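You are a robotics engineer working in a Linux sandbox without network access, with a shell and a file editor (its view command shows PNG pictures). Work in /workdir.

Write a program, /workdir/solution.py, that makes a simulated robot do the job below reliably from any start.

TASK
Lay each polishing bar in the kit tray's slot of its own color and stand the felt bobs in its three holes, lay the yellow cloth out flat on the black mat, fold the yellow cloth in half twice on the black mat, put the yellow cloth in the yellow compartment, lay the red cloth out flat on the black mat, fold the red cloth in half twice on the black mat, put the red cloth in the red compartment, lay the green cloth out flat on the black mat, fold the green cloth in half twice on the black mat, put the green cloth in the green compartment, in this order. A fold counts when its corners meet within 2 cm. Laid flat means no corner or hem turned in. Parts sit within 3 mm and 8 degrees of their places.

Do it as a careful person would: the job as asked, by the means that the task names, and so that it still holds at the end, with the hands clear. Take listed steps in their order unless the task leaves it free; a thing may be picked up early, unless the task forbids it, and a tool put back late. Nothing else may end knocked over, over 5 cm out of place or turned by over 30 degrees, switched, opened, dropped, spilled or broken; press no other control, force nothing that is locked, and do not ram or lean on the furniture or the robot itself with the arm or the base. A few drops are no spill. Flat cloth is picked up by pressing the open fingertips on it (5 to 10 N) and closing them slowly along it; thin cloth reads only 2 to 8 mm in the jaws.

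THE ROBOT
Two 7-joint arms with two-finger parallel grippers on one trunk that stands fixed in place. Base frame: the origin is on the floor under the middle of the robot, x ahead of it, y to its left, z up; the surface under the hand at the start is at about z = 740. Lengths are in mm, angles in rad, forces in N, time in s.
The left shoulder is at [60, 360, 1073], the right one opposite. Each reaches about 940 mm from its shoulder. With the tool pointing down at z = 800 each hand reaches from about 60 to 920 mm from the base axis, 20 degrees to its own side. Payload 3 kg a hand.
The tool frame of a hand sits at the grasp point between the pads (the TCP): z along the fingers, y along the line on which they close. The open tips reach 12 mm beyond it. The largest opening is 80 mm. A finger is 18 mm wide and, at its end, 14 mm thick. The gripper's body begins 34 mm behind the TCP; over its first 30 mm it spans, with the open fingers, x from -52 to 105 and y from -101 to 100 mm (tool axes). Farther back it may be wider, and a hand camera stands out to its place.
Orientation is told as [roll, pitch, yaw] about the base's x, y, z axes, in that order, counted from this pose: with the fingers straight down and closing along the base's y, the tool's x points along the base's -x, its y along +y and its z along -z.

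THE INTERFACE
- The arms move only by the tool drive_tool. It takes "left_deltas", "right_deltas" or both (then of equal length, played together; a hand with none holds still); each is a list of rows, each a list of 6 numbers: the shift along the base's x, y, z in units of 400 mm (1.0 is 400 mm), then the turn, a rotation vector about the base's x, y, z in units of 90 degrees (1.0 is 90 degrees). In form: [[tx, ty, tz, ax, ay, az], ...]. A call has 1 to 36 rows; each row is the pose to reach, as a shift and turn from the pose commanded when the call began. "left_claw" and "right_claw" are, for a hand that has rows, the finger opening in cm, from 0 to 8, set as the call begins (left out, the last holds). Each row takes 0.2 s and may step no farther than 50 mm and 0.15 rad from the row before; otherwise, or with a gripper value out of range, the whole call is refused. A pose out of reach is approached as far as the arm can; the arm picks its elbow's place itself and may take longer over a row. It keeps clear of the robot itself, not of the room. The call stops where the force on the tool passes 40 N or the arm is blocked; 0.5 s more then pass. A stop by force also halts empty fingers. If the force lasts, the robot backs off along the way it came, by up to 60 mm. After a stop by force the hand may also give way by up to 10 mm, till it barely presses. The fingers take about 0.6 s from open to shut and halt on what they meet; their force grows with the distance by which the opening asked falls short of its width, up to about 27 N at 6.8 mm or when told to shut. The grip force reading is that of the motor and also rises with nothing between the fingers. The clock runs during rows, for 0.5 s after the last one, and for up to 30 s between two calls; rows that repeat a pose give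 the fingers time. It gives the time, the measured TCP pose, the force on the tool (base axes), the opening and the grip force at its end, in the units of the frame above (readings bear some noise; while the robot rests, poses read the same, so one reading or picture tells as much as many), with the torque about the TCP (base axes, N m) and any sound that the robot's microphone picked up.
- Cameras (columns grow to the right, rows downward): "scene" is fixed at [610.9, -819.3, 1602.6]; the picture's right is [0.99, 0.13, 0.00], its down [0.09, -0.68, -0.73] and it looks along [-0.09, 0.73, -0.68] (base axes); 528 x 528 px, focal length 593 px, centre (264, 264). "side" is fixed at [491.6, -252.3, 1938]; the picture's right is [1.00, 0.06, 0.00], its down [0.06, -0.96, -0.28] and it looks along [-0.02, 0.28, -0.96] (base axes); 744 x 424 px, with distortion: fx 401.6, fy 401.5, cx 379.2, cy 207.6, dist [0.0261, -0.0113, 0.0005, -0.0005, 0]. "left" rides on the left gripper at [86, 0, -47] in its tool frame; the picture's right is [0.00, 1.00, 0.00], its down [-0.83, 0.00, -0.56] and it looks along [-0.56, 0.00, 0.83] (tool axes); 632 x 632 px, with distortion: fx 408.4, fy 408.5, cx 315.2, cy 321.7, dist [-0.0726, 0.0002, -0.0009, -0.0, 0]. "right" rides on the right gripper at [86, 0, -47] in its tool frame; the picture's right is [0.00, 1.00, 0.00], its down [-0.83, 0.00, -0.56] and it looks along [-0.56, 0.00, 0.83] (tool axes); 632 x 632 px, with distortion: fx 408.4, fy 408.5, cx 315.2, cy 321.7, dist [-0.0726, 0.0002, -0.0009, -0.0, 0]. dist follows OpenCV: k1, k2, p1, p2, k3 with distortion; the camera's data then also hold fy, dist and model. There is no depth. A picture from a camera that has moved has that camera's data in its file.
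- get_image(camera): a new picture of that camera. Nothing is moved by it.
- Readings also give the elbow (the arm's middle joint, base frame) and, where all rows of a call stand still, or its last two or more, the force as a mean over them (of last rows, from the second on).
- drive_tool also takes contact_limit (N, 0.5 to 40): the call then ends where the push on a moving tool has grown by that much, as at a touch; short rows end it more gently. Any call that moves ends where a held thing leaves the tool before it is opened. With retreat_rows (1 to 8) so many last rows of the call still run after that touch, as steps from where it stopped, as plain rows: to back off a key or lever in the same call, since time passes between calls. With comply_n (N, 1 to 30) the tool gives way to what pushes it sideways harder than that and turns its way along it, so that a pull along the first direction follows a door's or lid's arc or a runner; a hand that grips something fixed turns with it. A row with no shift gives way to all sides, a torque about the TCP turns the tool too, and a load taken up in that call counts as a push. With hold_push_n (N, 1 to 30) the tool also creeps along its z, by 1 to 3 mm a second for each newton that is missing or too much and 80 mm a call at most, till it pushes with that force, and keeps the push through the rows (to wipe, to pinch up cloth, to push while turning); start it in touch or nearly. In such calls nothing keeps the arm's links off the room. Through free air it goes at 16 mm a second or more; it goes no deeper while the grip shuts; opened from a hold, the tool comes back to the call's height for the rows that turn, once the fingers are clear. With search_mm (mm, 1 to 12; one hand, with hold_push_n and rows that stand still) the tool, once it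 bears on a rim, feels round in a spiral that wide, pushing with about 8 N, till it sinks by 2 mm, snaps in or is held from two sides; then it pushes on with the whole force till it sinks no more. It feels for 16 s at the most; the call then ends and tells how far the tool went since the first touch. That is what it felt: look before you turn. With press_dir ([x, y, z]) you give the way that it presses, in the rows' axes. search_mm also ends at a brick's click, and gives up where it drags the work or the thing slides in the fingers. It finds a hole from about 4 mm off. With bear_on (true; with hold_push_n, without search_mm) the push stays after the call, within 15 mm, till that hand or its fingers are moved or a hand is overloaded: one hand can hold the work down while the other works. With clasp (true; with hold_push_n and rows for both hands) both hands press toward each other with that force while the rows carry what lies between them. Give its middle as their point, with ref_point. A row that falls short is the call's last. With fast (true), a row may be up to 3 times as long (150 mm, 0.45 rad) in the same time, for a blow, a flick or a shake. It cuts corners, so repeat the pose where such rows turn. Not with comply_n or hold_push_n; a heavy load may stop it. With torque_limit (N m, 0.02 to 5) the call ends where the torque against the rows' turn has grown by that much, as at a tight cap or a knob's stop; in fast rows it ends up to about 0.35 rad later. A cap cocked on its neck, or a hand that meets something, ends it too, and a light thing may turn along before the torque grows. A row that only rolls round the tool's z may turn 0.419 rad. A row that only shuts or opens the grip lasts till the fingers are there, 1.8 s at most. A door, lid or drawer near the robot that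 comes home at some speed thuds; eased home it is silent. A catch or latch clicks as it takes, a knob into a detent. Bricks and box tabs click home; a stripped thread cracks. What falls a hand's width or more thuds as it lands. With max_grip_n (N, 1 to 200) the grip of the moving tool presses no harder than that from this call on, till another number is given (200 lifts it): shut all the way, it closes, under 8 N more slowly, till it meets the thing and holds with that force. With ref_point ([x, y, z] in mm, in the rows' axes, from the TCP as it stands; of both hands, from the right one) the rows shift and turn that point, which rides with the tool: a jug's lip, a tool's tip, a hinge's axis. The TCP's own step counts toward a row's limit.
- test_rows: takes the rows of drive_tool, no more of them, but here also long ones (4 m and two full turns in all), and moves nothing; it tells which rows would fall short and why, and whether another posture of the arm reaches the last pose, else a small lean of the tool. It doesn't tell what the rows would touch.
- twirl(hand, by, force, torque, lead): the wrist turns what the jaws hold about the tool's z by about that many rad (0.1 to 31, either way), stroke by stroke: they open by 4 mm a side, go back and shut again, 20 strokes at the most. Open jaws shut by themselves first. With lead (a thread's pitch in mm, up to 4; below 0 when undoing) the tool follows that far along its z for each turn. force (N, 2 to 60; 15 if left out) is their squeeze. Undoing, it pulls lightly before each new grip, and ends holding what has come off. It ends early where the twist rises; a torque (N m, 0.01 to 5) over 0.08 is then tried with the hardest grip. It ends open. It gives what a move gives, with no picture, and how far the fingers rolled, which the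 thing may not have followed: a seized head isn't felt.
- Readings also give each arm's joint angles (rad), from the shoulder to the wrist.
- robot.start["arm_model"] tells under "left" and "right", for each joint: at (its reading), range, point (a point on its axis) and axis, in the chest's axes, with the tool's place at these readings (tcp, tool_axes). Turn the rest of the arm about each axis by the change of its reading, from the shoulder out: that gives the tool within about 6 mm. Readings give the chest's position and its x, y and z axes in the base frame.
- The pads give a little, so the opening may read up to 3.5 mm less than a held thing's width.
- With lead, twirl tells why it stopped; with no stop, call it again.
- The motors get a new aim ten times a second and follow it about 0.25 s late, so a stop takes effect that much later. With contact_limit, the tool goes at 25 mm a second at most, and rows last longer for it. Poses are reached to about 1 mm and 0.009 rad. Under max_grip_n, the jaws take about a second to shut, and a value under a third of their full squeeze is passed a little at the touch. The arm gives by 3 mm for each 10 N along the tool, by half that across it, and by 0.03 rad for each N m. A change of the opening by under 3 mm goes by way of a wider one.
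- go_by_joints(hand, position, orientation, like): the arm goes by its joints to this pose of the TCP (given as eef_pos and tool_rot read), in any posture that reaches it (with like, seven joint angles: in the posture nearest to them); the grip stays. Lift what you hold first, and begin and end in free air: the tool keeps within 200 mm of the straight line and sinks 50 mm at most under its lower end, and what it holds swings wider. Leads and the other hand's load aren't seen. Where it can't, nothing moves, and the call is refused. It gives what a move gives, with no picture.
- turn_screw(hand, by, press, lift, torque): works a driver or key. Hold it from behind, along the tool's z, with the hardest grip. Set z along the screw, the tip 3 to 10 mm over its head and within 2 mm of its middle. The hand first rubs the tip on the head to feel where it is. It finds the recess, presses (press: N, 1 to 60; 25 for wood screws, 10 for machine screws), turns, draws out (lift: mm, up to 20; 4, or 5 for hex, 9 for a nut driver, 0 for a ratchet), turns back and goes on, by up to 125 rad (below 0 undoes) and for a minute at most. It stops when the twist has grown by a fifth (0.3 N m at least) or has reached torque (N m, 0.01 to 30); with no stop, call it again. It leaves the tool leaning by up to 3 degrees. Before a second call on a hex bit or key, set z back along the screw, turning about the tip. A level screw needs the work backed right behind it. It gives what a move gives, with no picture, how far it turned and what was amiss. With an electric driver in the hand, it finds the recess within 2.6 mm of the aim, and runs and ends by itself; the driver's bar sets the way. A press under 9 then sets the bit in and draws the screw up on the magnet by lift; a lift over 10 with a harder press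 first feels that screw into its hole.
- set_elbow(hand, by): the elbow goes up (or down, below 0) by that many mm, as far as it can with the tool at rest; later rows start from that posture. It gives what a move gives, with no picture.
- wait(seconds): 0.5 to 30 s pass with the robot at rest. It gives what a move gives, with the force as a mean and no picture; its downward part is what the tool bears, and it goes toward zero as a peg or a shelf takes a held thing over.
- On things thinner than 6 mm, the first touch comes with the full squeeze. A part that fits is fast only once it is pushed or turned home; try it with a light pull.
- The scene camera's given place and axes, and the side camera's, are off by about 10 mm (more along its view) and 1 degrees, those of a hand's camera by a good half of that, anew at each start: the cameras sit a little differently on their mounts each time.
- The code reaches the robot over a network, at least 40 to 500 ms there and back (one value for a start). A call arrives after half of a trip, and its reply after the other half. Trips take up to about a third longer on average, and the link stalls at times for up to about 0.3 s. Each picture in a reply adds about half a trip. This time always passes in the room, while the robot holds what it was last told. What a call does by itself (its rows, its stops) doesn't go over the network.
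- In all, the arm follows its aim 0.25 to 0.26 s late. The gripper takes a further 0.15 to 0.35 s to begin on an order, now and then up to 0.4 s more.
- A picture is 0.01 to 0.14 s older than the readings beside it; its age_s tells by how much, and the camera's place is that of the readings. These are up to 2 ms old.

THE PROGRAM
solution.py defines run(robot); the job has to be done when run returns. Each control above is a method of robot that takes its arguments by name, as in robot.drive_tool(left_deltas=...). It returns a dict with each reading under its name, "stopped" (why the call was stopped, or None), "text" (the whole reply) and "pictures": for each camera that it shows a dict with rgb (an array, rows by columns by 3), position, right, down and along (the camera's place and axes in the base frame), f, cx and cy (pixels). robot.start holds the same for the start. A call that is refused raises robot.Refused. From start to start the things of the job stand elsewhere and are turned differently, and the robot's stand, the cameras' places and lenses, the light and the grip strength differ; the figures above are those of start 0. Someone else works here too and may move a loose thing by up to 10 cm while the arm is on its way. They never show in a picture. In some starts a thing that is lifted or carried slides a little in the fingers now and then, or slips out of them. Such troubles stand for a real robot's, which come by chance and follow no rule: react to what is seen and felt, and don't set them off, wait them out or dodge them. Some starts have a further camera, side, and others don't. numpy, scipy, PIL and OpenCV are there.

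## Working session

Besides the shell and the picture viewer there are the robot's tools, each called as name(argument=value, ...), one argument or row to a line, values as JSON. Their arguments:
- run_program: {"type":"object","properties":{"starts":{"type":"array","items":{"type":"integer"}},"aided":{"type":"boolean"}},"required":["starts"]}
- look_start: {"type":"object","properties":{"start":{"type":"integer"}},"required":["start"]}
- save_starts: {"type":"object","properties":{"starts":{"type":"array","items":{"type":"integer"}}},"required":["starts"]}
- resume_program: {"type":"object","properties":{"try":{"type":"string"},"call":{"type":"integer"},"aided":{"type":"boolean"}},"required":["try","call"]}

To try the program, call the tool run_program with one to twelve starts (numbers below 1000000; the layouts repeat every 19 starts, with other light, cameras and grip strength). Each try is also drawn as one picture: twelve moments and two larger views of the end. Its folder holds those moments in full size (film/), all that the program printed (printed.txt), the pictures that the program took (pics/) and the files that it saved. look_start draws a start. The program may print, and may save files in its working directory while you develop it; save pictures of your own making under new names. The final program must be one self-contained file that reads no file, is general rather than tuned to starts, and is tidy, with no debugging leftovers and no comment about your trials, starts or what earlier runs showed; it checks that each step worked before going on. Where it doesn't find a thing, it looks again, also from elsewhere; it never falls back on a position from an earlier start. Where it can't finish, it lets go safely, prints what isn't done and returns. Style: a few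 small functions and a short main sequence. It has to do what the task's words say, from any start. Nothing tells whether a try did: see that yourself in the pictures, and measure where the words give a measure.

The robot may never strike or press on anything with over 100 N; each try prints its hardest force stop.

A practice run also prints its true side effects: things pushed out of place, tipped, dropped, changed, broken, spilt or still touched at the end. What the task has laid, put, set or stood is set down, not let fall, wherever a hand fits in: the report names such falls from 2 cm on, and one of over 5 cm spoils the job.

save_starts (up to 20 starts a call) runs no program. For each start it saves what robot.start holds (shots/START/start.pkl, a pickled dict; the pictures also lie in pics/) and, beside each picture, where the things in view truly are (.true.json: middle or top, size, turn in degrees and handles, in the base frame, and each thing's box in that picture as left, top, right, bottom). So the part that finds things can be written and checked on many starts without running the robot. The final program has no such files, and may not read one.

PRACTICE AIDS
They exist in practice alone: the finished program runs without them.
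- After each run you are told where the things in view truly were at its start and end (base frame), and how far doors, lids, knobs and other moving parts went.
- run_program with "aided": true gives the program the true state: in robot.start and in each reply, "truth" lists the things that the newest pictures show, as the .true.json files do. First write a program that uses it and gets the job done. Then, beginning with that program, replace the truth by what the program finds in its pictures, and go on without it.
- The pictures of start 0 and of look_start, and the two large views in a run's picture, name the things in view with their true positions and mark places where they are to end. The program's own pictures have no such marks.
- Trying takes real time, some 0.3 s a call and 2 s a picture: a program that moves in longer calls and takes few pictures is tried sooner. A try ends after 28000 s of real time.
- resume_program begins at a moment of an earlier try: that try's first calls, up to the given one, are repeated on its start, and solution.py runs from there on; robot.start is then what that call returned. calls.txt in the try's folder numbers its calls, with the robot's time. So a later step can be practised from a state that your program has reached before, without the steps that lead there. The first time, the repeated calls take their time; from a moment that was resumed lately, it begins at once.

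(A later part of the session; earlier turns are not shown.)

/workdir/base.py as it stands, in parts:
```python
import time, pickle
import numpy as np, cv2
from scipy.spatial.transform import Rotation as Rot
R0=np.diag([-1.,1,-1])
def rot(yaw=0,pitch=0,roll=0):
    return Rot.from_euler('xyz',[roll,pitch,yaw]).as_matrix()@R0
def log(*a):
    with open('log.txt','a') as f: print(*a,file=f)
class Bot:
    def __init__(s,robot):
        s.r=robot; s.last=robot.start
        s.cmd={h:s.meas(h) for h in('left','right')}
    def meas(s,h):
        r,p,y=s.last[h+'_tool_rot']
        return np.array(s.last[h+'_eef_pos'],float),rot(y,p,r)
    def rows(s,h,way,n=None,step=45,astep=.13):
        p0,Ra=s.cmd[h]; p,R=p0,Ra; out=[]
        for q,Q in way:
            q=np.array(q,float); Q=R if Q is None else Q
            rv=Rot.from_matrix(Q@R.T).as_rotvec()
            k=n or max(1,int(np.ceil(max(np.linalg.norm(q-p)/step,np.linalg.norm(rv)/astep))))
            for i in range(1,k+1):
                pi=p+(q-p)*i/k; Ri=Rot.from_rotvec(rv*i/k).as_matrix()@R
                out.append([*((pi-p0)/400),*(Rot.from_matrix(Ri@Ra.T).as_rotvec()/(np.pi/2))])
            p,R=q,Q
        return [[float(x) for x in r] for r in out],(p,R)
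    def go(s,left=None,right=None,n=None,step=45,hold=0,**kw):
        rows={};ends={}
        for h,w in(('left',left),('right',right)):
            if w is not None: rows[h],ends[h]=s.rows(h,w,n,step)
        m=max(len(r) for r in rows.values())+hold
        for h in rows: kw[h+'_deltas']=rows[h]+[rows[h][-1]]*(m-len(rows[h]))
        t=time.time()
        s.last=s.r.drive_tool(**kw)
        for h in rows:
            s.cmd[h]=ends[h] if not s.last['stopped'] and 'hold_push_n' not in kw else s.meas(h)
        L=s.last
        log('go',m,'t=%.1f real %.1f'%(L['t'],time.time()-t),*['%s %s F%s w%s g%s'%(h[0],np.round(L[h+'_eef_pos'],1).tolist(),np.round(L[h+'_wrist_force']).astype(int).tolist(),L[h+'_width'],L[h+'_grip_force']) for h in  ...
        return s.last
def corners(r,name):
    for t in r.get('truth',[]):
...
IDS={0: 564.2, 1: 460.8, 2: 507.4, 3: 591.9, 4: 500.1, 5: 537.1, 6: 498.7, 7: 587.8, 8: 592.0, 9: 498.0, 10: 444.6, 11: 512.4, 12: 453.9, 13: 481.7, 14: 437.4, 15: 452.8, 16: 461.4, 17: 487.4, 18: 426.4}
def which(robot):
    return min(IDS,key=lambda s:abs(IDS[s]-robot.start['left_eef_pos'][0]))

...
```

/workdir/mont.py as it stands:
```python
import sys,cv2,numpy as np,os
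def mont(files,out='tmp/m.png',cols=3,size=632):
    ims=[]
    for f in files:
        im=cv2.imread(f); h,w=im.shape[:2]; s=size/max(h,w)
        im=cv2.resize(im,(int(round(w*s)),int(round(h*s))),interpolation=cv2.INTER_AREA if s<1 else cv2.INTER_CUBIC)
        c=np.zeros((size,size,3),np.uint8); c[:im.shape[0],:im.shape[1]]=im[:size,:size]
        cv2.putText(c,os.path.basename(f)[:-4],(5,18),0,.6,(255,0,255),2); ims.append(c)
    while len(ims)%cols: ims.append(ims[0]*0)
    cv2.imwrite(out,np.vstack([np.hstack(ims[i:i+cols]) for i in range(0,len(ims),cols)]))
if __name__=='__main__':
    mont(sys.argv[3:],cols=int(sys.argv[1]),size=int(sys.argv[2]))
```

View /workdir/tmp/m.png

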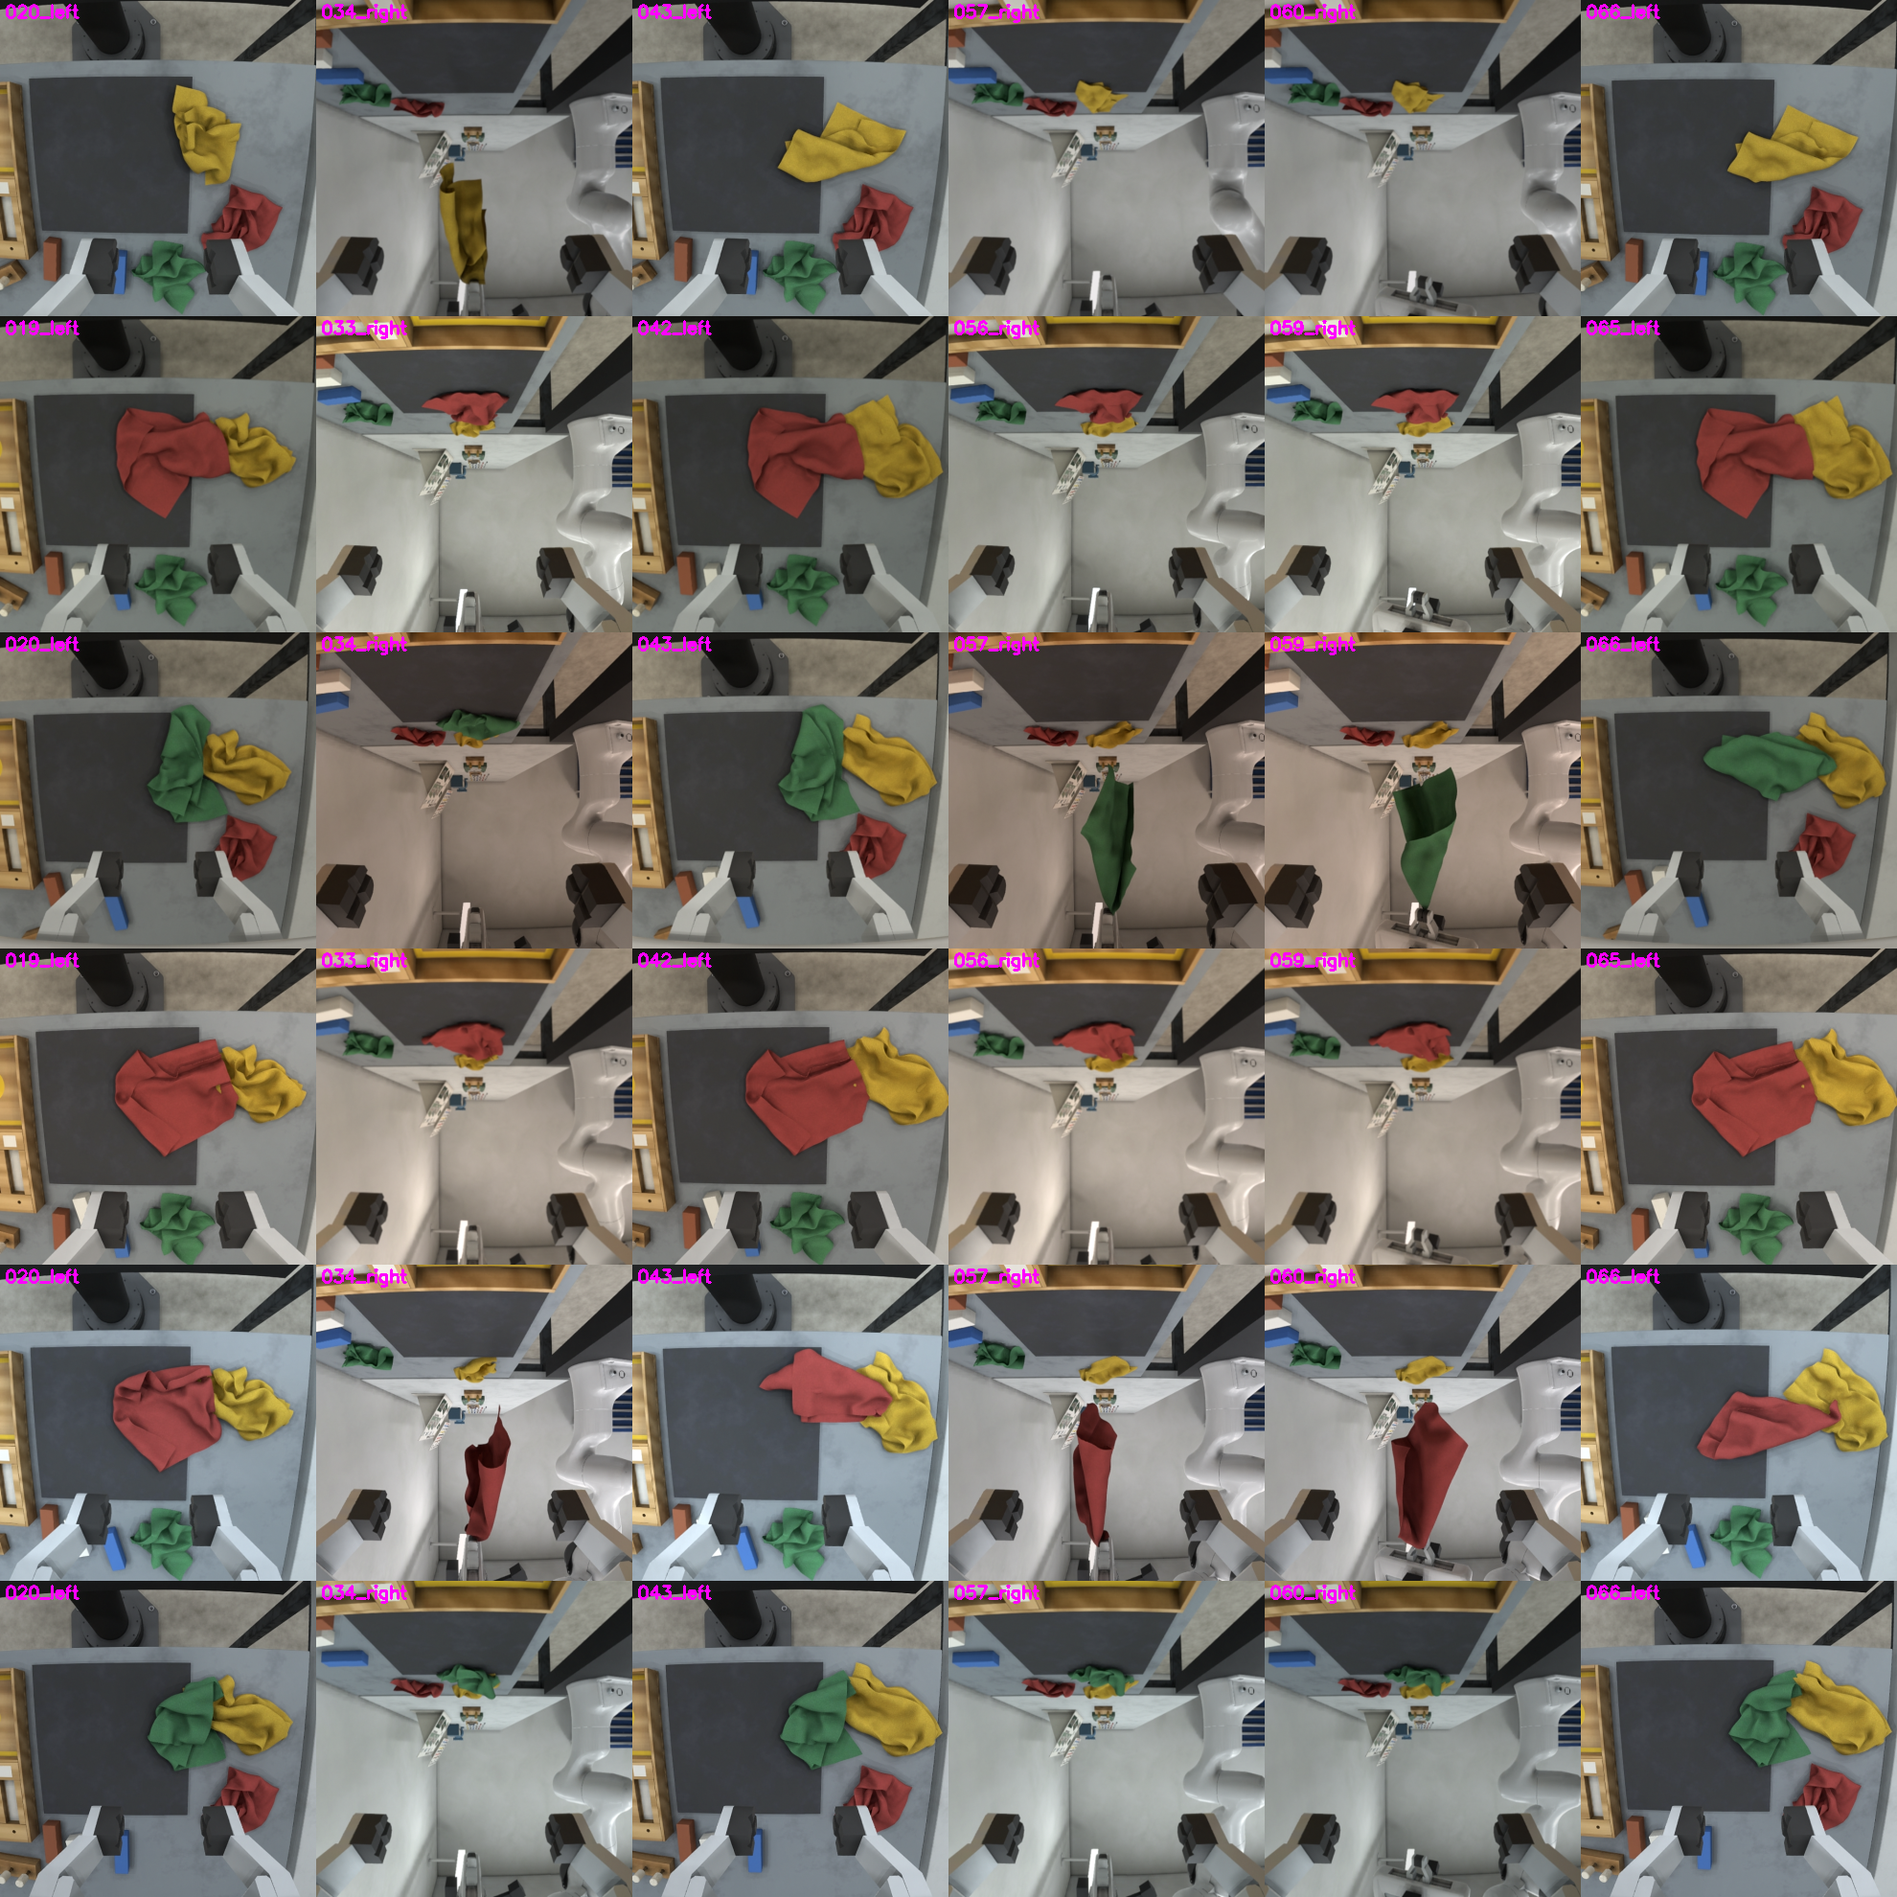

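```bash
cd /workdir && python3 - <<'EOF'
import pickle
ids={s:round(pickle.load(open(f'shots/{s}/start.pkl','rb'))['left_eef_pos'][0],1) for s in range(19)}
open('base.py','w').write(f'IDS={ids}\n'+'''
import time, pickle
import numpy as np, cv2
from scipy.spatial.transform import Rotation as Rot
R0=np.diag([-1.,1,-1]); PI=np.pi
SIDE={'left':1,'right':-1}; OTHER={'left':'right','right':'left'}
def V(*a): return np.array(a,float)
def rot(yaw=0,pitch=0,roll=0):
    return Rot.from_euler('xyz',[roll,pitch,yaw]).as_matrix()@R0
def turn(axis,a): return Rot.from_rotvec(np.array(axis,float)*a).as_matrix()
def log(*a):
    with open('log.txt','a') as f: print(*a,file=f)
def which(robot):
    return min(IDS,key=lambda s:abs(IDS[s]-robot.start['left_eef_pos'][0]))
def wrap(a,lo=-PI,span=2*PI): return (a-lo)%span+lo
class Bot:
    def __init__(s,robot):
        s.r=robot; s.last=robot.start; s.n=0
    def pos(s,h): return np.array(s.last[h+'_eef_pos'],float)
    def ori(s,h):
        r,p,y=s.last[h+'_tool_rot']; return rot(y,p,r)
    def width(s,h): return s.last[h+'_width']
    def call(s,rows,**kw):
        t=time.time()
        for h in rows: kw[h+'_deltas']=[[float(x) for x in r] for r in rows[h]]
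        L=s.last=s.r.drive_tool(**kw)
        log('go',len(rows[list(rows)[0]]),'t=%.1f real %.1f'%(L['t'],time.time()-t),*['%s %s F%s w%s g%s'%(h[0],str(np.round(L[h+'_eef_pos'],1).tolist()).replace(' ',''),str(np.round(L[h+'_wrist_force']).astype(int).tolist()).replace(' ',''),L[h+'_width'],L[h+'_grip_force']) for h in rows],(L['stopped'] or '')[:90])
        extra=[l for l in L['text'].split('\\n') if not l.startswith(('left','right','t:','chest','stopped'))]
        if extra: log('   TEXT',' | '.join(extra)[:300])
        return L
    def still(s,h,n=1,**kw):
        return s.call({k:[[0]*6]*n for k in ([h] if isinstance(h,str) else h)},**kw)
    def go(s,left=None,right=None,step=45,ease=False,hold=0,nmin=1,**kw):
        ways={h:[(s.pos(h),s.ori(h))]+list(w) for h,w in(('left',left),('right',right)) if w is not None}
        m=max(map(len,ways.values())); cost=np.zeros(m-1)
        for h,w in ways.items():
            w+= [w[-1]]*(m-len(w))
            for i in range(1,m):
                w[i]=(np.array(w[i][0],float),w[i-1][1] if w[i][1] is None else w[i][1])
                cost[i-1]=max(cost[i-1],np.linalg.norm(w[i][0]-w[i-1][0])/step,Rot.from_matrix(w[i][1]@w[i-1][1].T).magnitude()/.14,1e-6)
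        cum=np.r_[0,np.cumsum(cost)]; n=max(nmin,int(np.ceil(cum[-1]+(4 if ease else 0))))
        v=np.ones(n)
        if ease: v=np.minimum(1,np.minimum(np.arange(n)+1,n-np.arange(n))/5)
        u=np.cumsum(v)/v.sum()*cum[-1]
        poses={h:[] for h in ways}
        for x in list(u)+[u[-1]]*hold:
            i=min(max(np.searchsorted(cum,x)-1,0),m-2); f=(x-cum[i])/cost[i]
            for h,w in ways.items():
                rv=Rot.from_matrix(w[i+1][1]@w[i][1].T).as_rotvec()
                poses[h].append((w[i][0]+f*(w[i+1][0]-w[i][0]),Rot.from_rotvec(rv*f).as_matrix()@w[i][1]))
        base={h:w[0] for h,w in ways.items()}
        for a in range(0,n+hold,36):
            rows={h:[[*((p-base[h][0])/400),*(Rot.from_matrix(R@base[h][1].T).as_rotvec()/(PI/2))] for p,R in poses[h][a:a+36]] for h in ways}
            L=s.call(rows,**kw)
            if L['stopped']: break
            base={h:poses[h][a:a+36][-1] for h in ways}
        return L
    def one(s,h,way,claw=None,**kw):
        if claw is not None: kw[h+'_claw']=claw
        return s.go(**{h:way},**kw)
    def wait(s,t=.5):
        s.last=s.r.wait(seconds=t); return s.last
    def snap(s,cam,tag=''):
        r=s.r.get_image(camera=cam); s.n+=1
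        p=dict(r['pictures'][cam]); p['truth']=r.get('truth'); p['state']={k:v for k,v in s.last.items() if k not in('pictures','truth','text')}; p['cam']=cam
        pickle.dump(p,open('s%03d_%s.pkl'%(s.n,tag or cam),'wb'))
        return r
def thing(r,name):
    for t in r.get('truth',[]):
        if t['name']==name: return t
def corners(r,name,say=True):
    t=thing(r,name+' cloth')
    if t is None: log('   no truth'); return None
    c=np.array(t['corners'])
    if say: log('   corners',str(c.astype(int).tolist()).replace(' ',''),'sides',[int(np.linalg.norm(c[i]-c[i-1])) for i in range(4)],'top',t['top_z'])
    return c
def down(h,a=0): return rot(-SIDE[h]*PI/2+a)
def level(h,dip=0): return rot(-SIDE[h]*PI/2,-PI/2+dip)
def air_flatten(b,name,views=True):
    W=V(480,150,0)
    b.go(right=[(V(480,-130,1000),down('right'))],left=[(V(550,330,1000),rot())])
    r=b.snap('left'); m=np.array(thing(r,name+' cloth')['centre'])
    p={'red':V(585,435,0),'yellow':V(470,410,0),'green':V(755,270,0)}[name]
    b.one('left',[(p+V(0,0,800),rot()),(p+V(0,0,762),None)],claw=4)
    b.still('left',4,hold_push_n=6); b.still('left',1,hold_push_n=6,left_claw=0)
    b.one('left',[(b.pos('left')+V(0,0,40),None)],claw=0,step=20)
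    h='left'
    b.go(left=[(p+V(0,0,1050),None),(W+V(0,0,1200),down('left'))],right=[(V(480,-150,960),level('right',.6))],ease=True)
    for it in range(2):
        g=OTHER[h]; s=SIDE[g]
        b.wait(1); corners(b.wait(),name,True) if it else 0
        c=corners(b.snap(g,'low'),name); t=c[np.argmin(c[:,2])]
        dz=930-t[2]
        b.go(**{h:[(b.pos(h)+V(0,0,dz),None)],g:[(V(t[0],t[1]+s*130,945),level(g))],g+'_claw':6},ease=True)
        c=corners(b.snap(g,'low2'),name); t=c[np.argmin(c[:,2])]
        b.one(g,[(t+V(0,0,12),None)],step=35)
        b.one(g,[(b.pos(g),None)],claw=0,hold=1)
        corners(b.snap(g,'got'),name)
        ln=np.linalg.norm(b.pos(h)-b.pos(g))
        d=max(ln*.8,150)
        b.go(**{g:[(W+V(0,s*20,1150),down(g))],h:[(W+V(0,s*20-s*d,1150),level(h,.9))]},ease=True)
        b.one(h,[(b.pos(h),None)],claw=6,hold=1)
        b.go(**{g:[(W+V(0,0,1200),down(g))],h:[(W+V(0,-s*300,960),level(h,.6))]},ease=True)
        h=g
    g=OTHER[h]; s=SIDE[g]
    for i in range(3): corners(b.wait(),name)
    if views:
        for a in (-1.6,-.8,0,.8,1.6):
            b.one(h,[(W+V(0,0,1200),down(h,a))],ease=True); corners(b.snap(g,'turn'),name)
        a0=1.6
    else: a0=0
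    c=corners(b.snap(g,'turn') if not views else b.wait(),name)
    o=np.argsort(c[:,2]); sc=c[o[1:3]]; rel=sc[:,:2]-W[:2]
    i=np.argmax(np.linalg.norm(rel,axis=1)); a=wrap(a0+s*PI/2-np.arctan2(rel[i,1],rel[i,0])); a=np.clip(a,-2.7,2.7)
    b.one(h,[(W+V(0,0,1200),down(h,a0+(a-a0)/2)),(W+V(0,0,1200),down(h,a))],ease=True)
    b.wait(); c=corners(b.snap(g,'side'),name)
    o=np.argsort(c[:,2]); sc=c[o[1:3]]; t=sc[np.argmax(s*sc[:,1])]
    b.one(g,[(t+V(0,s*80,8),level(g))],claw=3)
    b.snap(g,'side2')
    b.one(g,[(t+V(0,-s*8,8),None)],step=30)
    b.one(g,[(b.pos(g),None)],claw=0,hold=1)
    corners(b.snap(g,'got'),name)
    ln=np.linalg.norm(b.pos(h)-b.pos(g)); log('span',ln)
    d=ln/2-5
    b.go(**{g:[(V(420,140+s*60,1020),level(g,.7)),(V(345,130+s*d,1040),down(g))],h:[(V(420,140-s*70,1130),down(h,a/2)),(V(345,130-s*d,1040),down(h))]},ease=True)
    corners(b.snap('side','spread'),name)
    way=lambda k:[(V(x,130+SIDE[k]*d,z),down(k)) for x,z in ((345,1000),(380,940),(570,775),(590,763))]
    b.go(left=way('left'),right=way('right'),step=25,ease=True)
    b.still(['left','right'],2,left_claw=3,right_claw=3)
    b.go(left=[(b.pos('left')+V(15,0,50),None),(V(520,330,1000),None)],right=[(b.pos('right')+V(15,0,50),None),(V(470,50,1050),rot(.3,.45))],right_claw=None) if 0 else None
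    b.go(left=[(b.pos('left')+V(15,0,50),None),(V(480,420,1000),None)],right=[(b.pos('right')+V(15,0,50),None),(V(520,100,1020),rot(0,.45))])
    b.still('right',1,right_claw=8)
    return corners(b.snap('right','flat'),name)
''')
EOF
cat base.py > solution.py; cat >> solution.py <<'EOF'
def run(robot):
    b=Bot(robot); k=which(robot)
    name=['yellow','red','green'][k%3]
    air_flatten(b,name)
EOF
```

```text
(no output)
```

run_program(
  starts=[0,1,2,3,4,5],
  aided=true,
)

```text
start 0: the program ran to its end; ended at 91 s after 57 calls; force stops 3, the hardest at 49 N; side effects: none; picture: runs/007_start0/film.png
truly, at the start (base frame, mm): felt bob middle [728.0, -94.0, 772.0], turned -62.0 degrees; felt bob middle [747.0, -129.0, 772.0], turned -62.0 degrees; felt bob middle [766.0, -165.0, 772.0], turned -62.0 degrees; white polishing bar middle [732.0, 62.0, 752.0], turned -96.0 degrees; brown polishing bar middle [690.0, 1.0, 752.0], turned -97.0 degrees; blue polishing bar middle [714.0, 140.0, 752.0], turned -94.0 degrees; yellow cloth middle [430.0, 384.0, 755.0]; black mat top [480.0, 130.0, 743.0], turned -90.0 degrees; yellow compartment top [427.0, -122.0, 746.0], turned -90.0 degrees; red cloth middle [602.0, 380.0, 753.0]; red compartment top [427.0, -288.0, 746.0], turned -90.0 degrees; green cloth middle [716.0, 236.0, 755.0]; green compartment top [593.0, -288.0, 746.0], turned -90.0 degrees; cream impeller middle [385.0, -550.0, 746.0], turned -76.0 degrees; hose tail middle [560.0, -545.0, 776.0], turned -90.0 degrees; cream impeller middle [467.0, -550.0, 746.0], turned -68.0 degrees
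truly, at the end (base frame, mm): felt bob middle [728.0, -94.0, 772.0], turned -62.0 degrees; felt bob middle [747.0, -129.0, 772.0], turned -62.0 degrees; felt bob middle [766.0, -165.0, 772.0], turned -62.0 degrees; white polishing bar middle [732.0, 62.0, 752.0], turned -96.0 degrees; brown polishing bar middle [690.0, 1.0, 752.0], turned -97.0 degrees; blue polishing bar middle [714.0, 140.0, 752.0], turned -94.0 degrees; yellow cloth middle [519.0, 33.0, 761.0]; black mat top [480.0, 130.0, 743.0], turned -90.0 degrees; yellow compartment top [448.0, -112.0, 746.0], turned -90.0 degrees; red cloth middle [602.0, 380.0, 753.0]; red compartment top [447.0, -278.0, 746.0], turned -90.0 degrees; green cloth middle [716.0, 236.0, 755.0]; green compartment top [613.0, -280.0, 746.0], turned -90.0 degrees; polishing kit tray middle [531.0, -196.0, 757.0], turned -90.0 degrees; narrow drilled block middle [747.0, -129.0, 751.0], turned -62.0 degrees; brass taper plug middle [416.0, 784.0, 769.0], turned -56.0 degrees

start 1: the program ran to its end; ended at 100 s after 57 calls; force stops 0; side effects: none; picture: runs/007_start1/film.png
truly, at the start (base frame, mm): felt bob middle [761.0, -102.0, 772.0], turned -120.0 degrees; felt bob middle [741.0, -137.0, 772.0], turned -120.0 degrees; felt bob middle [721.0, -172.0, 772.0], turned -120.0 degrees; white polishing bar middle [714.0, 56.0, 752.0], turned -87.0 degrees; brown polishing bar middle [690.0, -2.0, 752.0], turned -92.0 degrees; blue polishing bar middle [722.0, 137.0, 752.0], turned -81.0 degrees; yellow cloth middle [430.0, 384.0, 755.0]; black mat top [480.0, 130.0, 743.0], turned -90.0 degrees; yellow compartment top [427.0, -122.0, 746.0], turned -90.0 degrees; red cloth middle [602.0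, 380.0, 753.0]; red compartment top [427.0, -288.0, 746.0], turned -90.0 degrees; green cloth middle [716.0, 236.0, 755.0]; green compartment top [593.0, -288.0, 746.0], turned -90.0 degrees; narrow drilled block middle [741.0, -137.0, 751.0], turned -120.0 degrees; polishing kit tray middle [510.0, -205.0, 757.0], turned -90.0 degrees; red poppet middle [560.0, -489.0, 765.0], turned -90.0 degrees
truly, at the end (base frame, mm): felt bob middle [761.0, -102.0, 772.0], turned -120.0 degrees; felt bob middle [741.0, -137.0, 772.0], turned -120.0 degrees; felt bob middle [721.0, -172.0, 772.0], turned -120.0 degrees; white polishing bar middle [714.0, 56.0, 752.0], turned -87.0 degrees; brown polishing bar middle [690.0, -2.0, 752.0], turned -92.0 degrees; blue polishing bar middle [722.0, 137.0, 752.0], turned -81.0 degrees; yellow cloth middle [430.0, 384.0, 755.0]; black mat top [480.0, 130.0, 743.0], turned -90.0 degrees; yellow compartment top [427.0, -122.0, 746.0], turned -90.0 degrees; red cloth middle [489.0, 127.0, 745.0]; red compartment top [427.0, -288.0, 746.0], turned -90.0 degrees; green cloth middle [716.0, 236.0, 755.0]; green compartment top [593.0, -288.0, 746.0], turned -90.0 degrees; polishing kit tray middle [510.0, -205.0, 757.0], turned -90.0 degrees; narrow drilled block middle [741.0, -137.0, 751.0], turned -120.0 degrees; brass taper plug middle [416.0, 784.0, 769.0], turned -56.0 degrees

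start 2: the program ran to its end; ended at 96 s after 57 calls; force stops 0; side effects: none; picture: runs/007_start2/film.png
truly, at the start (base frame, mm): felt bob middle [797.0, 0.0, 772.0], turned -66.0 degrees; felt bob middle [813.0, -37.0, 772.0], turned -66.0 degrees; felt bob middle [830.0, -73.0, 772.0], turned -66.0 degrees; white polishing bar middle [690.0, 58.0, 752.0], turned -87.0 degrees; brown polishing bar middle [701.0, 0.0, 752.0], turned -83.0 degrees; blue polishing bar middle [736.0, 131.0, 752.0], turned -77.0 degrees; yellow cloth middle [430.0, 384.0, 755.0]; black mat top [480.0, 130.0, 743.0], turned -90.0 degrees; yellow compartment top [427.0, -122.0, 746.0], turned -90.0 degrees; red cloth middle [602.0, 380.0, 753.0]; red compartment top [427.0, -288.0, 746.0], turned -90.0 degrees; green cloth middle [716.0, 236.0, 755.0]; green compartment top [593.0, -288.0, 746.0], turned -90.0 degrees; cream impeller middle [385.0, -550.0, 746.0], turned -76.0 degrees; hose tail middle [560.0, -545.0, 776.0], turned -90.0 degrees; cream impeller middle [467.0, -550.0, 746.0], turned -68.0 degrees
truly, at the end (base frame, mm): felt bob middle [797.0, 0.0, 772.0], turned -66.0 degrees; felt bob middle [813.0, -37.0, 772.0], turned -66.0 degrees; felt bob middle [830.0, -73.0, 772.0], turned -66.0 degrees; white polishing bar middle [690.0, 58.0, 752.0], turned -87.0 degrees; brown polishing bar middle [701.0, 0.0, 752.0], turned -83.0 degrees; blue polishing bar middle [736.0, 131.0, 752.0], turned -77.0 degrees; yellow cloth middle [430.0, 384.0, 755.0]; black mat top [480.0, 130.0, 743.0], turned -90.0 degrees; yellow compartment top [427.0, -122.0, 746.0], turned -90.0 degrees; red cloth middle [602.0, 380.0, 753.0]; red compartment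 top [427.0, -288.0, 746.0], turned -90.0 degrees; green cloth middle [535.0, 128.0, 745.0]; green compartment top [593.0, -288.0, 746.0], turned -90.0 degrees; polishing kit tray middle [510.0, -205.0, 757.0], turned -90.0 degrees; narrow drilled block middle [813.0, -37.0, 751.0], turned -66.0 degrees; brass taper plug middle [416.0, 784.0, 769.0], turned -56.0 degrees

start 3: the program ran to its end; ended at 101 s after 57 calls; force stops 3, the hardest at 56 N; side effects: none; picture: runs/007_start3/film.png
truly, at the start (base frame, mm): felt bob middle [727.0, -130.0, 772.0], turned -59.0 degrees; felt bob middle [748.0, -164.0, 772.0], turned -59.0 degrees; felt bob middle [768.0, -198.0, 772.0], turned -59.0 degrees; white polishing bar middle [680.0, 59.0, 752.0], turned -82.0 degrees; brown polishing bar middle [712.0, 5.0, 752.0], turned -87.0 degrees; blue polishing bar middle [692.0, 132.0, 752.0], turned -108.0 degrees; yellow cloth middle [430.0, 384.0, 755.0]; black mat top [480.0, 130.0, 743.0], turned -90.0 degrees; yellow compartment top [427.0, -122.0, 746.0], turned -90.0 degrees; red cloth middle [602.0, 380.0, 753.0]; red compartment top [427.0, -288.0, 746.0], turned -90.0 degrees; green cloth middle [716.0, 236.0, 755.0]; green compartment top [593.0, -288.0, 746.0], turned -90.0 degrees; polishing kit tray middle [510.0, -205.0, 757.0], turned -90.0 degrees; narrow drilled block middle [748.0, -164.0, 751.0], turned -59.0 degrees; red poppet middle [560.0, -489.0, 765.0], turned -90.0 degrees
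truly, at the end (base frame, mm): felt bob middle [727.0, -130.0, 772.0], turned -59.0 degrees; felt bob middle [748.0, -164.0, 772.0], turned -59.0 degrees; felt bob middle [768.0, -198.0, 772.0], turned -59.0 degrees; white polishing bar middle [680.0, 59.0, 752.0], turned -82.0 degrees; brown polishing bar middle [712.0, 5.0, 752.0], turned -87.0 degrees; blue polishing bar middle [692.0, 132.0, 752.0], turned -108.0 degrees; yellow cloth middle [494.0, 30.0, 759.0]; black mat top [480.0, 130.0, 743.0], turned -90.0 degrees; yellow compartment top [432.0, -108.0, 746.0], turned -91.0 degrees; red cloth middle [602.0, 380.0, 753.0]; red compartment top [429.0, -274.0, 746.0], turned -91.0 degrees; green cloth middle [716.0, 236.0, 755.0]; green compartment top [595.0, -278.0, 746.0], turned -91.0 degrees; polishing kit tray middle [514.0, -193.0, 757.0], turned -91.0 degrees; brass taper plug middle [416.0, 784.0, 769.0], turned -56.0 degrees; narrow drilled block middle [748.0, -164.0, 751.0], turned -59.0 degrees

start 4: the program ran to its end; ended at 88 s after 57 calls; force stops 0; side effects: none; picture: runs/007_start4/film.png
truly, at the start (base frame, mm): felt bob middle [762.0, -127.0, 772.0], turned -100.0 degrees; felt bob middle [755.0, -167.0, 772.0], turned -100.0 degrees; felt bob middle [748.0, -206.0, 772.0], turned -100.0 degrees; white polishing bar middle [693.0, 59.0, 752.0], turned -78.0 degrees; brown polishing bar middle [731.0, -1.0, 752.0], turned -95.0 degrees; blue polishing bar middle [741.0, 123.0, 752.0], turned -82.0 degrees; yellow cloth middle [430.0, 384.0, 755.0]; black mat top [480.0, 130.0, 743.0], turned -90.0 degrees; yellow compartment top [427.0, -122.0, 746.0], turned -90.0 degrees; red cloth middle [602.0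, 380.0, 753.0]; red compartment top [427.0, -288.0, 746.0], turned -90.0 degrees; green cloth middle [716.0, 236.0, 755.0]; green compartment top [593.0, -288.0, 746.0], turned -90.0 degrees; polishing kit tray middle [510.0, -205.0, 757.0], turned -90.0 degrees; narrow drilled block middle [755.0, -167.0, 751.0], turned -100.0 degrees
truly, at the end (base frame, mm): felt bob middle [762.0, -127.0, 772.0], turned -100.0 degrees; felt bob middle [755.0, -167.0, 772.0], turned -100.0 degrees; felt bob middle [748.0, -206.0, 772.0], turned -100.0 degrees; white polishing bar middle [693.0, 59.0, 752.0], turned -78.0 degrees; brown polishing bar middle [731.0, -1.0, 752.0], turned -95.0 degrees; blue polishing bar middle [741.0, 123.0, 752.0], turned -82.0 degrees; yellow cloth middle [430.0, 384.0, 755.0]; black mat top [480.0, 130.0, 743.0], turned -90.0 degrees; yellow compartment top [427.0, -122.0, 746.0], turned -90.0 degrees; red cloth middle [518.0, 102.0, 747.0]; red compartment top [427.0, -288.0, 746.0], turned -90.0 degrees; green cloth middle [716.0, 236.0, 755.0]; green compartment top [593.0, -288.0, 746.0], turned -90.0 degrees; polishing kit tray middle [510.0, -205.0, 757.0], turned -90.0 degrees; brass taper plug middle [416.0, 784.0, 769.0], turned -56.0 degrees; narrow drilled block middle [755.0, -167.0, 751.0], turned -100.0 degrees

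start 5: the program ran to its end; ended at 102 s after 57 calls; force stops 0; side effects: none; picture: runs/007_start5/film.png
truly, at the start (base frame, mm): felt bob middle [762.0, -82.0, 772.0], turned -62.0 degrees; felt bob middle [781.0, -117.0, 772.0], turned -62.0 degrees; felt bob middle [800.0, -152.0, 772.0], turned -62.0 degrees; white polishing bar middle [717.0, 60.0, 752.0], turned -82.0 degrees; brown polishing bar middle [701.0, 3.0, 752.0], turned -83.0 degrees; blue polishing bar middle [699.0, 124.0, 752.0], turned -73.0 degrees; yellow cloth middle [429.0, 384.0, 755.0]; black mat top [480.0, 130.0, 743.0], turned -90.0 degrees; yellow compartment top [427.0, -122.0, 746.0], turned -90.0 degrees; red cloth middle [602.0, 380.0, 753.0]; red compartment top [427.0, -288.0, 746.0], turned -90.0 degrees; green cloth middle [716.0, 237.0, 755.0]; green compartment top [593.0, -288.0, 746.0], turned -90.0 degrees; polishing kit tray middle [510.0, -205.0, 757.0], turned -90.0 degrees; narrow drilled block middle [781.0, -117.0, 751.0], turned -62.0 degrees; brass taper plug middle [416.0, 784.0, 769.0], turned -56.0 degrees
truly, at the end (base frame, mm): felt bob middle [762.0, -82.0, 772.0], turned -62.0 degrees; felt bob middle [781.0, -117.0, 772.0], turned -62.0 degrees; felt bob middle [800.0, -152.0, 772.0], turned -62.0 degrees; white polishing bar middle [717.0, 60.0, 752.0], turned -82.0 degrees; brown polishing bar middle [701.0, 3.0, 752.0], turned -83.0 degrees; blue polishing bar middle [699.0, 124.0, 752.0], turned -73.0 degrees; yellow cloth middle [429.0, 384.0, 755.0]; black mat top [480.0, 130.0, 743.0], turned -90.0 degrees; yellow compartment top [427.0, -122.0, 746.0], turned -90.0 degrees; red cloth middle [602.0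, 380.0, 753.0]; red compartment top [427.0, -288.0, 746.0], turned -90.0 degrees; green cloth middle [522.0, 156.0, 751.0]; green compartment top [593.0, -288.0, 746.0], turned -90.0 degrees; polishing kit tray middle [510.0, -205.0, 757.0], turned -90.0 degrees; narrow drilled block middle [781.0, -117.0, 751.0], turned -62.0 degrees; brass taper plug middle [416.0, 784.0, 769.0], turned -56.0 degrees
```

```bash
cd /workdir; cat runs/007_start0/log.txt; python3 mont.py 7 280 $(for s in 0 1 2 3 4 5; do ls runs/007_start$s/pics/*.png | grep -v 000_ | sed -n '2p;5p;8p;10p;12p;14p;17p'; done)
```

```text
go 12 t=3.2 real 2.6 l [549.8,330.5,1000.0] F[0,-2,-1] w80.2 g0.1 r [480.6,-129.2,998.5] F[0,0,1] w80.1 g0.0 
go 6 t=5.1 real 3.0 l [471.0,409.0,764.1] F[0,-1,0] w39.8 g0.0 
go 4 t=6.5 real 6.3 l [471.8,409.9,755.1] F[-1,1,0] w39.8 g0.0 
go 1 t=12.0 real 25.7 l [471.8,408.9,754.4] F[0,-1,5] w3.3 g8.4 
go 2 t=13.0 real 5.4 l [470.1,409.8,791.8] F[1,0,0] w3.4 g7.8 
go 23 t=18.2 real 25.5 l [480.7,149.9,1200.6] F[-1,0,0] w3.3 g7.6 r [479.7,-150.4,962.0] F[0,0,0] w80.1 g0.0 
   corners [[425,187,1006],[477,109,1021],[518,132,1105],[519,232,1087]] sides [131, 94, 96, 101] top 1205.0
go 9 t=22.3 real 9.9 l [481.2,148.4,1124.6] F[0,-1,0] w3.3 g7.0 r [424.1,56.6,944.3] F[0,0,0] w60.2 g0.2 
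   corners [[425,186,930],[476,108,945],[518,130,1030],[519,230,1010]] sides [131, 94, 97, 101] top 1129.0
go 4 t=23.7 real 5.3 r [424.3,185.1,942.3] F[0,0,0] w60.2 g0.0 
go 2 t=25.3 real 7.5 r [424.2,185.1,942.4] F[-1,-1,1] w1.7 g27.0 
   corners [[468,111,1106],[517,132,1029],[519,228,1004],[431,227,907]] sides [233, 93, 99, 130] top 1129.0
go 16 t=29.2 real 20.3 l [480.3,286.7,1149.7] F[0,0,0] w3.3 g7.7 r [480.9,130.9,1148.8] F[0,0,1] w1.7 g27.2 
go 2 t=30.9 real 7.1 l [480.3,286.5,1149.7] F[0,0,0] w59.9 g0.1 
go 10 t=33.5 real 8.1 l [480.8,449.3,960.3] F[0,-1,0] w59.9 g0.0 r [480.7,148.9,1200.6] F[1,-1,0] w1.7 g27.0 
   corners [[419,147,967],[486,98,1129],[532,151,1105],[460,231,1028]] sides [111, 182, 74, 132] top 1203.0
   corners [[419,147,967],[486,98,1129],[532,151,1105],[460,231,1029]] sides [112, 182, 74, 131] top 1203.0
go 9 t=38.6 real 7.1 l [418.4,277.5,945.8] F[1,0,0] w59.9 g0.1 r [480.2,150.0,1162.4] F[0,0,-1] w1.7 g27.2 
   corners [[417,164,922],[486,99,1091],[531,153,1067],[458,234,991]] sides [106, 193, 74, 132] top 1165.0
go 4 t=40.1 real 4.4 l [415.4,162.0,933.3] F[1,1,0] w59.9 g0.1 
go 2 t=41.9 real 4.4 l [415.4,162.0,933.4] F[0,0,0] w0.0 g21.2 
   corners [[403,123,916],[437,89,940],[541,165,1054],[486,205,1019]] sides [155, 53, 172, 76] top 1165.0
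go 16 t=45.8 real 14.6 l [480.8,172.1,1150.2] F[0,0,0] w0.0 g21.5 r [480.4,-20.8,1150.7] F[-1,0,-1] w1.7 g27.1 
go 2 t=47.3 real 6.2 r [480.6,-20.9,1150.5] F[1,1,0] w60.2 g0.0 
go 10 t=49.9 real 3.6 l [481.9,149.8,1199.6] F[0,1,0] w0.0 g20.9 r [480.5,-149.6,960.3] F[-1,0,0] w60.2 g0.1 
   corners [[407,21,744],[482,-35,742],[620,-1,744],[493,100,769]] sides [119, 93, 142, 164] top 794.0
   corners [[407,21,744],[482,-35,742],[620,-1,744],[493,100,769]] sides [119, 93, 142, 164] top 794.0
   corners [[407,21,744],[482,-35,742],[620,-1,744],[493,100,769]] sides [119, 93, 142, 164] top 794.0
go 16 t=56.8 real 4.5 l [478.6,149.5,1199.6] F[0,0,0] w0.0 g21.2 
   corners [[407,21,744],[482,-35,742],[620,-1,744],[493,100,769]] sides [119, 93, 142, 164] top 794.0
go 10 t=59.5 real 2.4 l [480.2,149.6,1200.5] F[0,1,-1] w0.0 g21.5 
   corners [[407,21,744],[482,-35,742],[620,-1,744],[493,100,769]] sides [119, 93, 142, 164] top 794.0
go 10 t=62.2 real 2.9 l [480.4,151.2,1200.2] F[1,0,0] w0.0 g20.9 
   corners [[407,21,744],[482,-35,742],[620,-1,744],[493,100,769]] sides [119, 93, 142, 164] top 794.0
go 10 t=64.8 real 3.0 l [480.4,149.4,1199.7] F[0,1,0] w0.0 g21.2 
   corners [[407,21,744],[482,-35,742],[620,-1,744],[493,100,769]] sides [119, 93, 142, 164] top 794.0
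go 10 t=67.5 real 2.8 l [479.1,150.2,1199.3] F[0,1,0] w0.0 g21.5 
   corners [[407,21,744],[482,-35,742],[620,-1,744],[493,100,769]] sides [119, 93, 142, 164] top 794.0
   corners [[407,21,744],[482,-35,742],[620,-1,744],[493,100,769]] sides [119, 93, 142, 164] top 794.0
go 10 t=71.3 real 2.8 l [479.9,150.3,1201.0] F[0,-1,0] w0.0 g21.5 
   corners [[407,21,744],[482,-35,742],[620,-1,744],[493,100,769]] sides [119, 93, 142, 164] top 794.0
go 6 t=73.9 real 2.1 r [552.7,-113.8,856.2] F[0,1,6] w30.3 g0.1 stopped in row 5 (right hand): the force on the tool passed its limit at 45 N (the reading
   TEXT stops so far: 1, the hardest at 45 N
go 6 t=75.0 real 2.4 r [567.6,-98.9,848.3] F[1,0,0] w30.3 g0.1 stopped in row 3 (right hand): the force on the tool passed its limit at 49 N (the reading
   TEXT stops so far: 2, the hardest at 49 N
go 2 t=76.4 real 1.5 r [567.7,-98.9,850.1] F[0,-1,1] w0.1 g19.7 
   TEXT stops so far: 2, the hardest at 49 N
   corners [[407,21,744],[426,-17,745],[619,-1,744],[620,29,755]] sides [213, 42, 193, 31] top 794.0
span 439.12688371358
go 17 t=80.5 real 3.5 l [345.7,344.7,1039.3] F[0,0,1] w0.0 g20.6 r [344.6,-85.0,1038.7] F[0,0,0] w0.1 g20.8 
   TEXT stops so far: 2, the hardest at 49 N
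   corners [[407,21,744],[426,-17,745],[619,-1,744],[620,29,755]] sides [213, 42, 193, 31] top 794.0
go 20 t=84.8 real 6.4 l [558.5,344.8,785.1] F[1,0,-1] w0.0 g21.8 r [558.2,-83.8,786.8] F[1,0,1] w0.1 g1.0 stopped in row 18 (right hand): the force on the tool passed its limit at 40 N (the readin
   TEXT stops so far: 3, the hardest at 49 N
go 2 t=86.1 real 4.4 l [557.6,345.2,785.4] F[0,0,0] w29.9 g0.0 r [557.3,-83.2,786.3] F[1,0,0] w29.9 g0.0 
   TEXT stops so far: 3, the hardest at 49 N
go 13 t=89.4 real 3.5 l [480.0,419.1,999.5] F[0,0,0] w29.9 g0.1 r [519.1,100.4,1019.3] F[0,0,0] w30.0 g0.0 
   TEXT stops so far: 3, the hardest at 49 N
go 1 t=90.7 real 1.2 r [519.2,100.4,1019.4] F[0,1,0] w79.5 g0.2 
   TEXT stops so far: 3, the hardest at 49 N
   corners [[407,21,744],[428,-18,745],[619,-1,744],[621,29,755]] sides [214, 44, 191, 32] top 794.0
```

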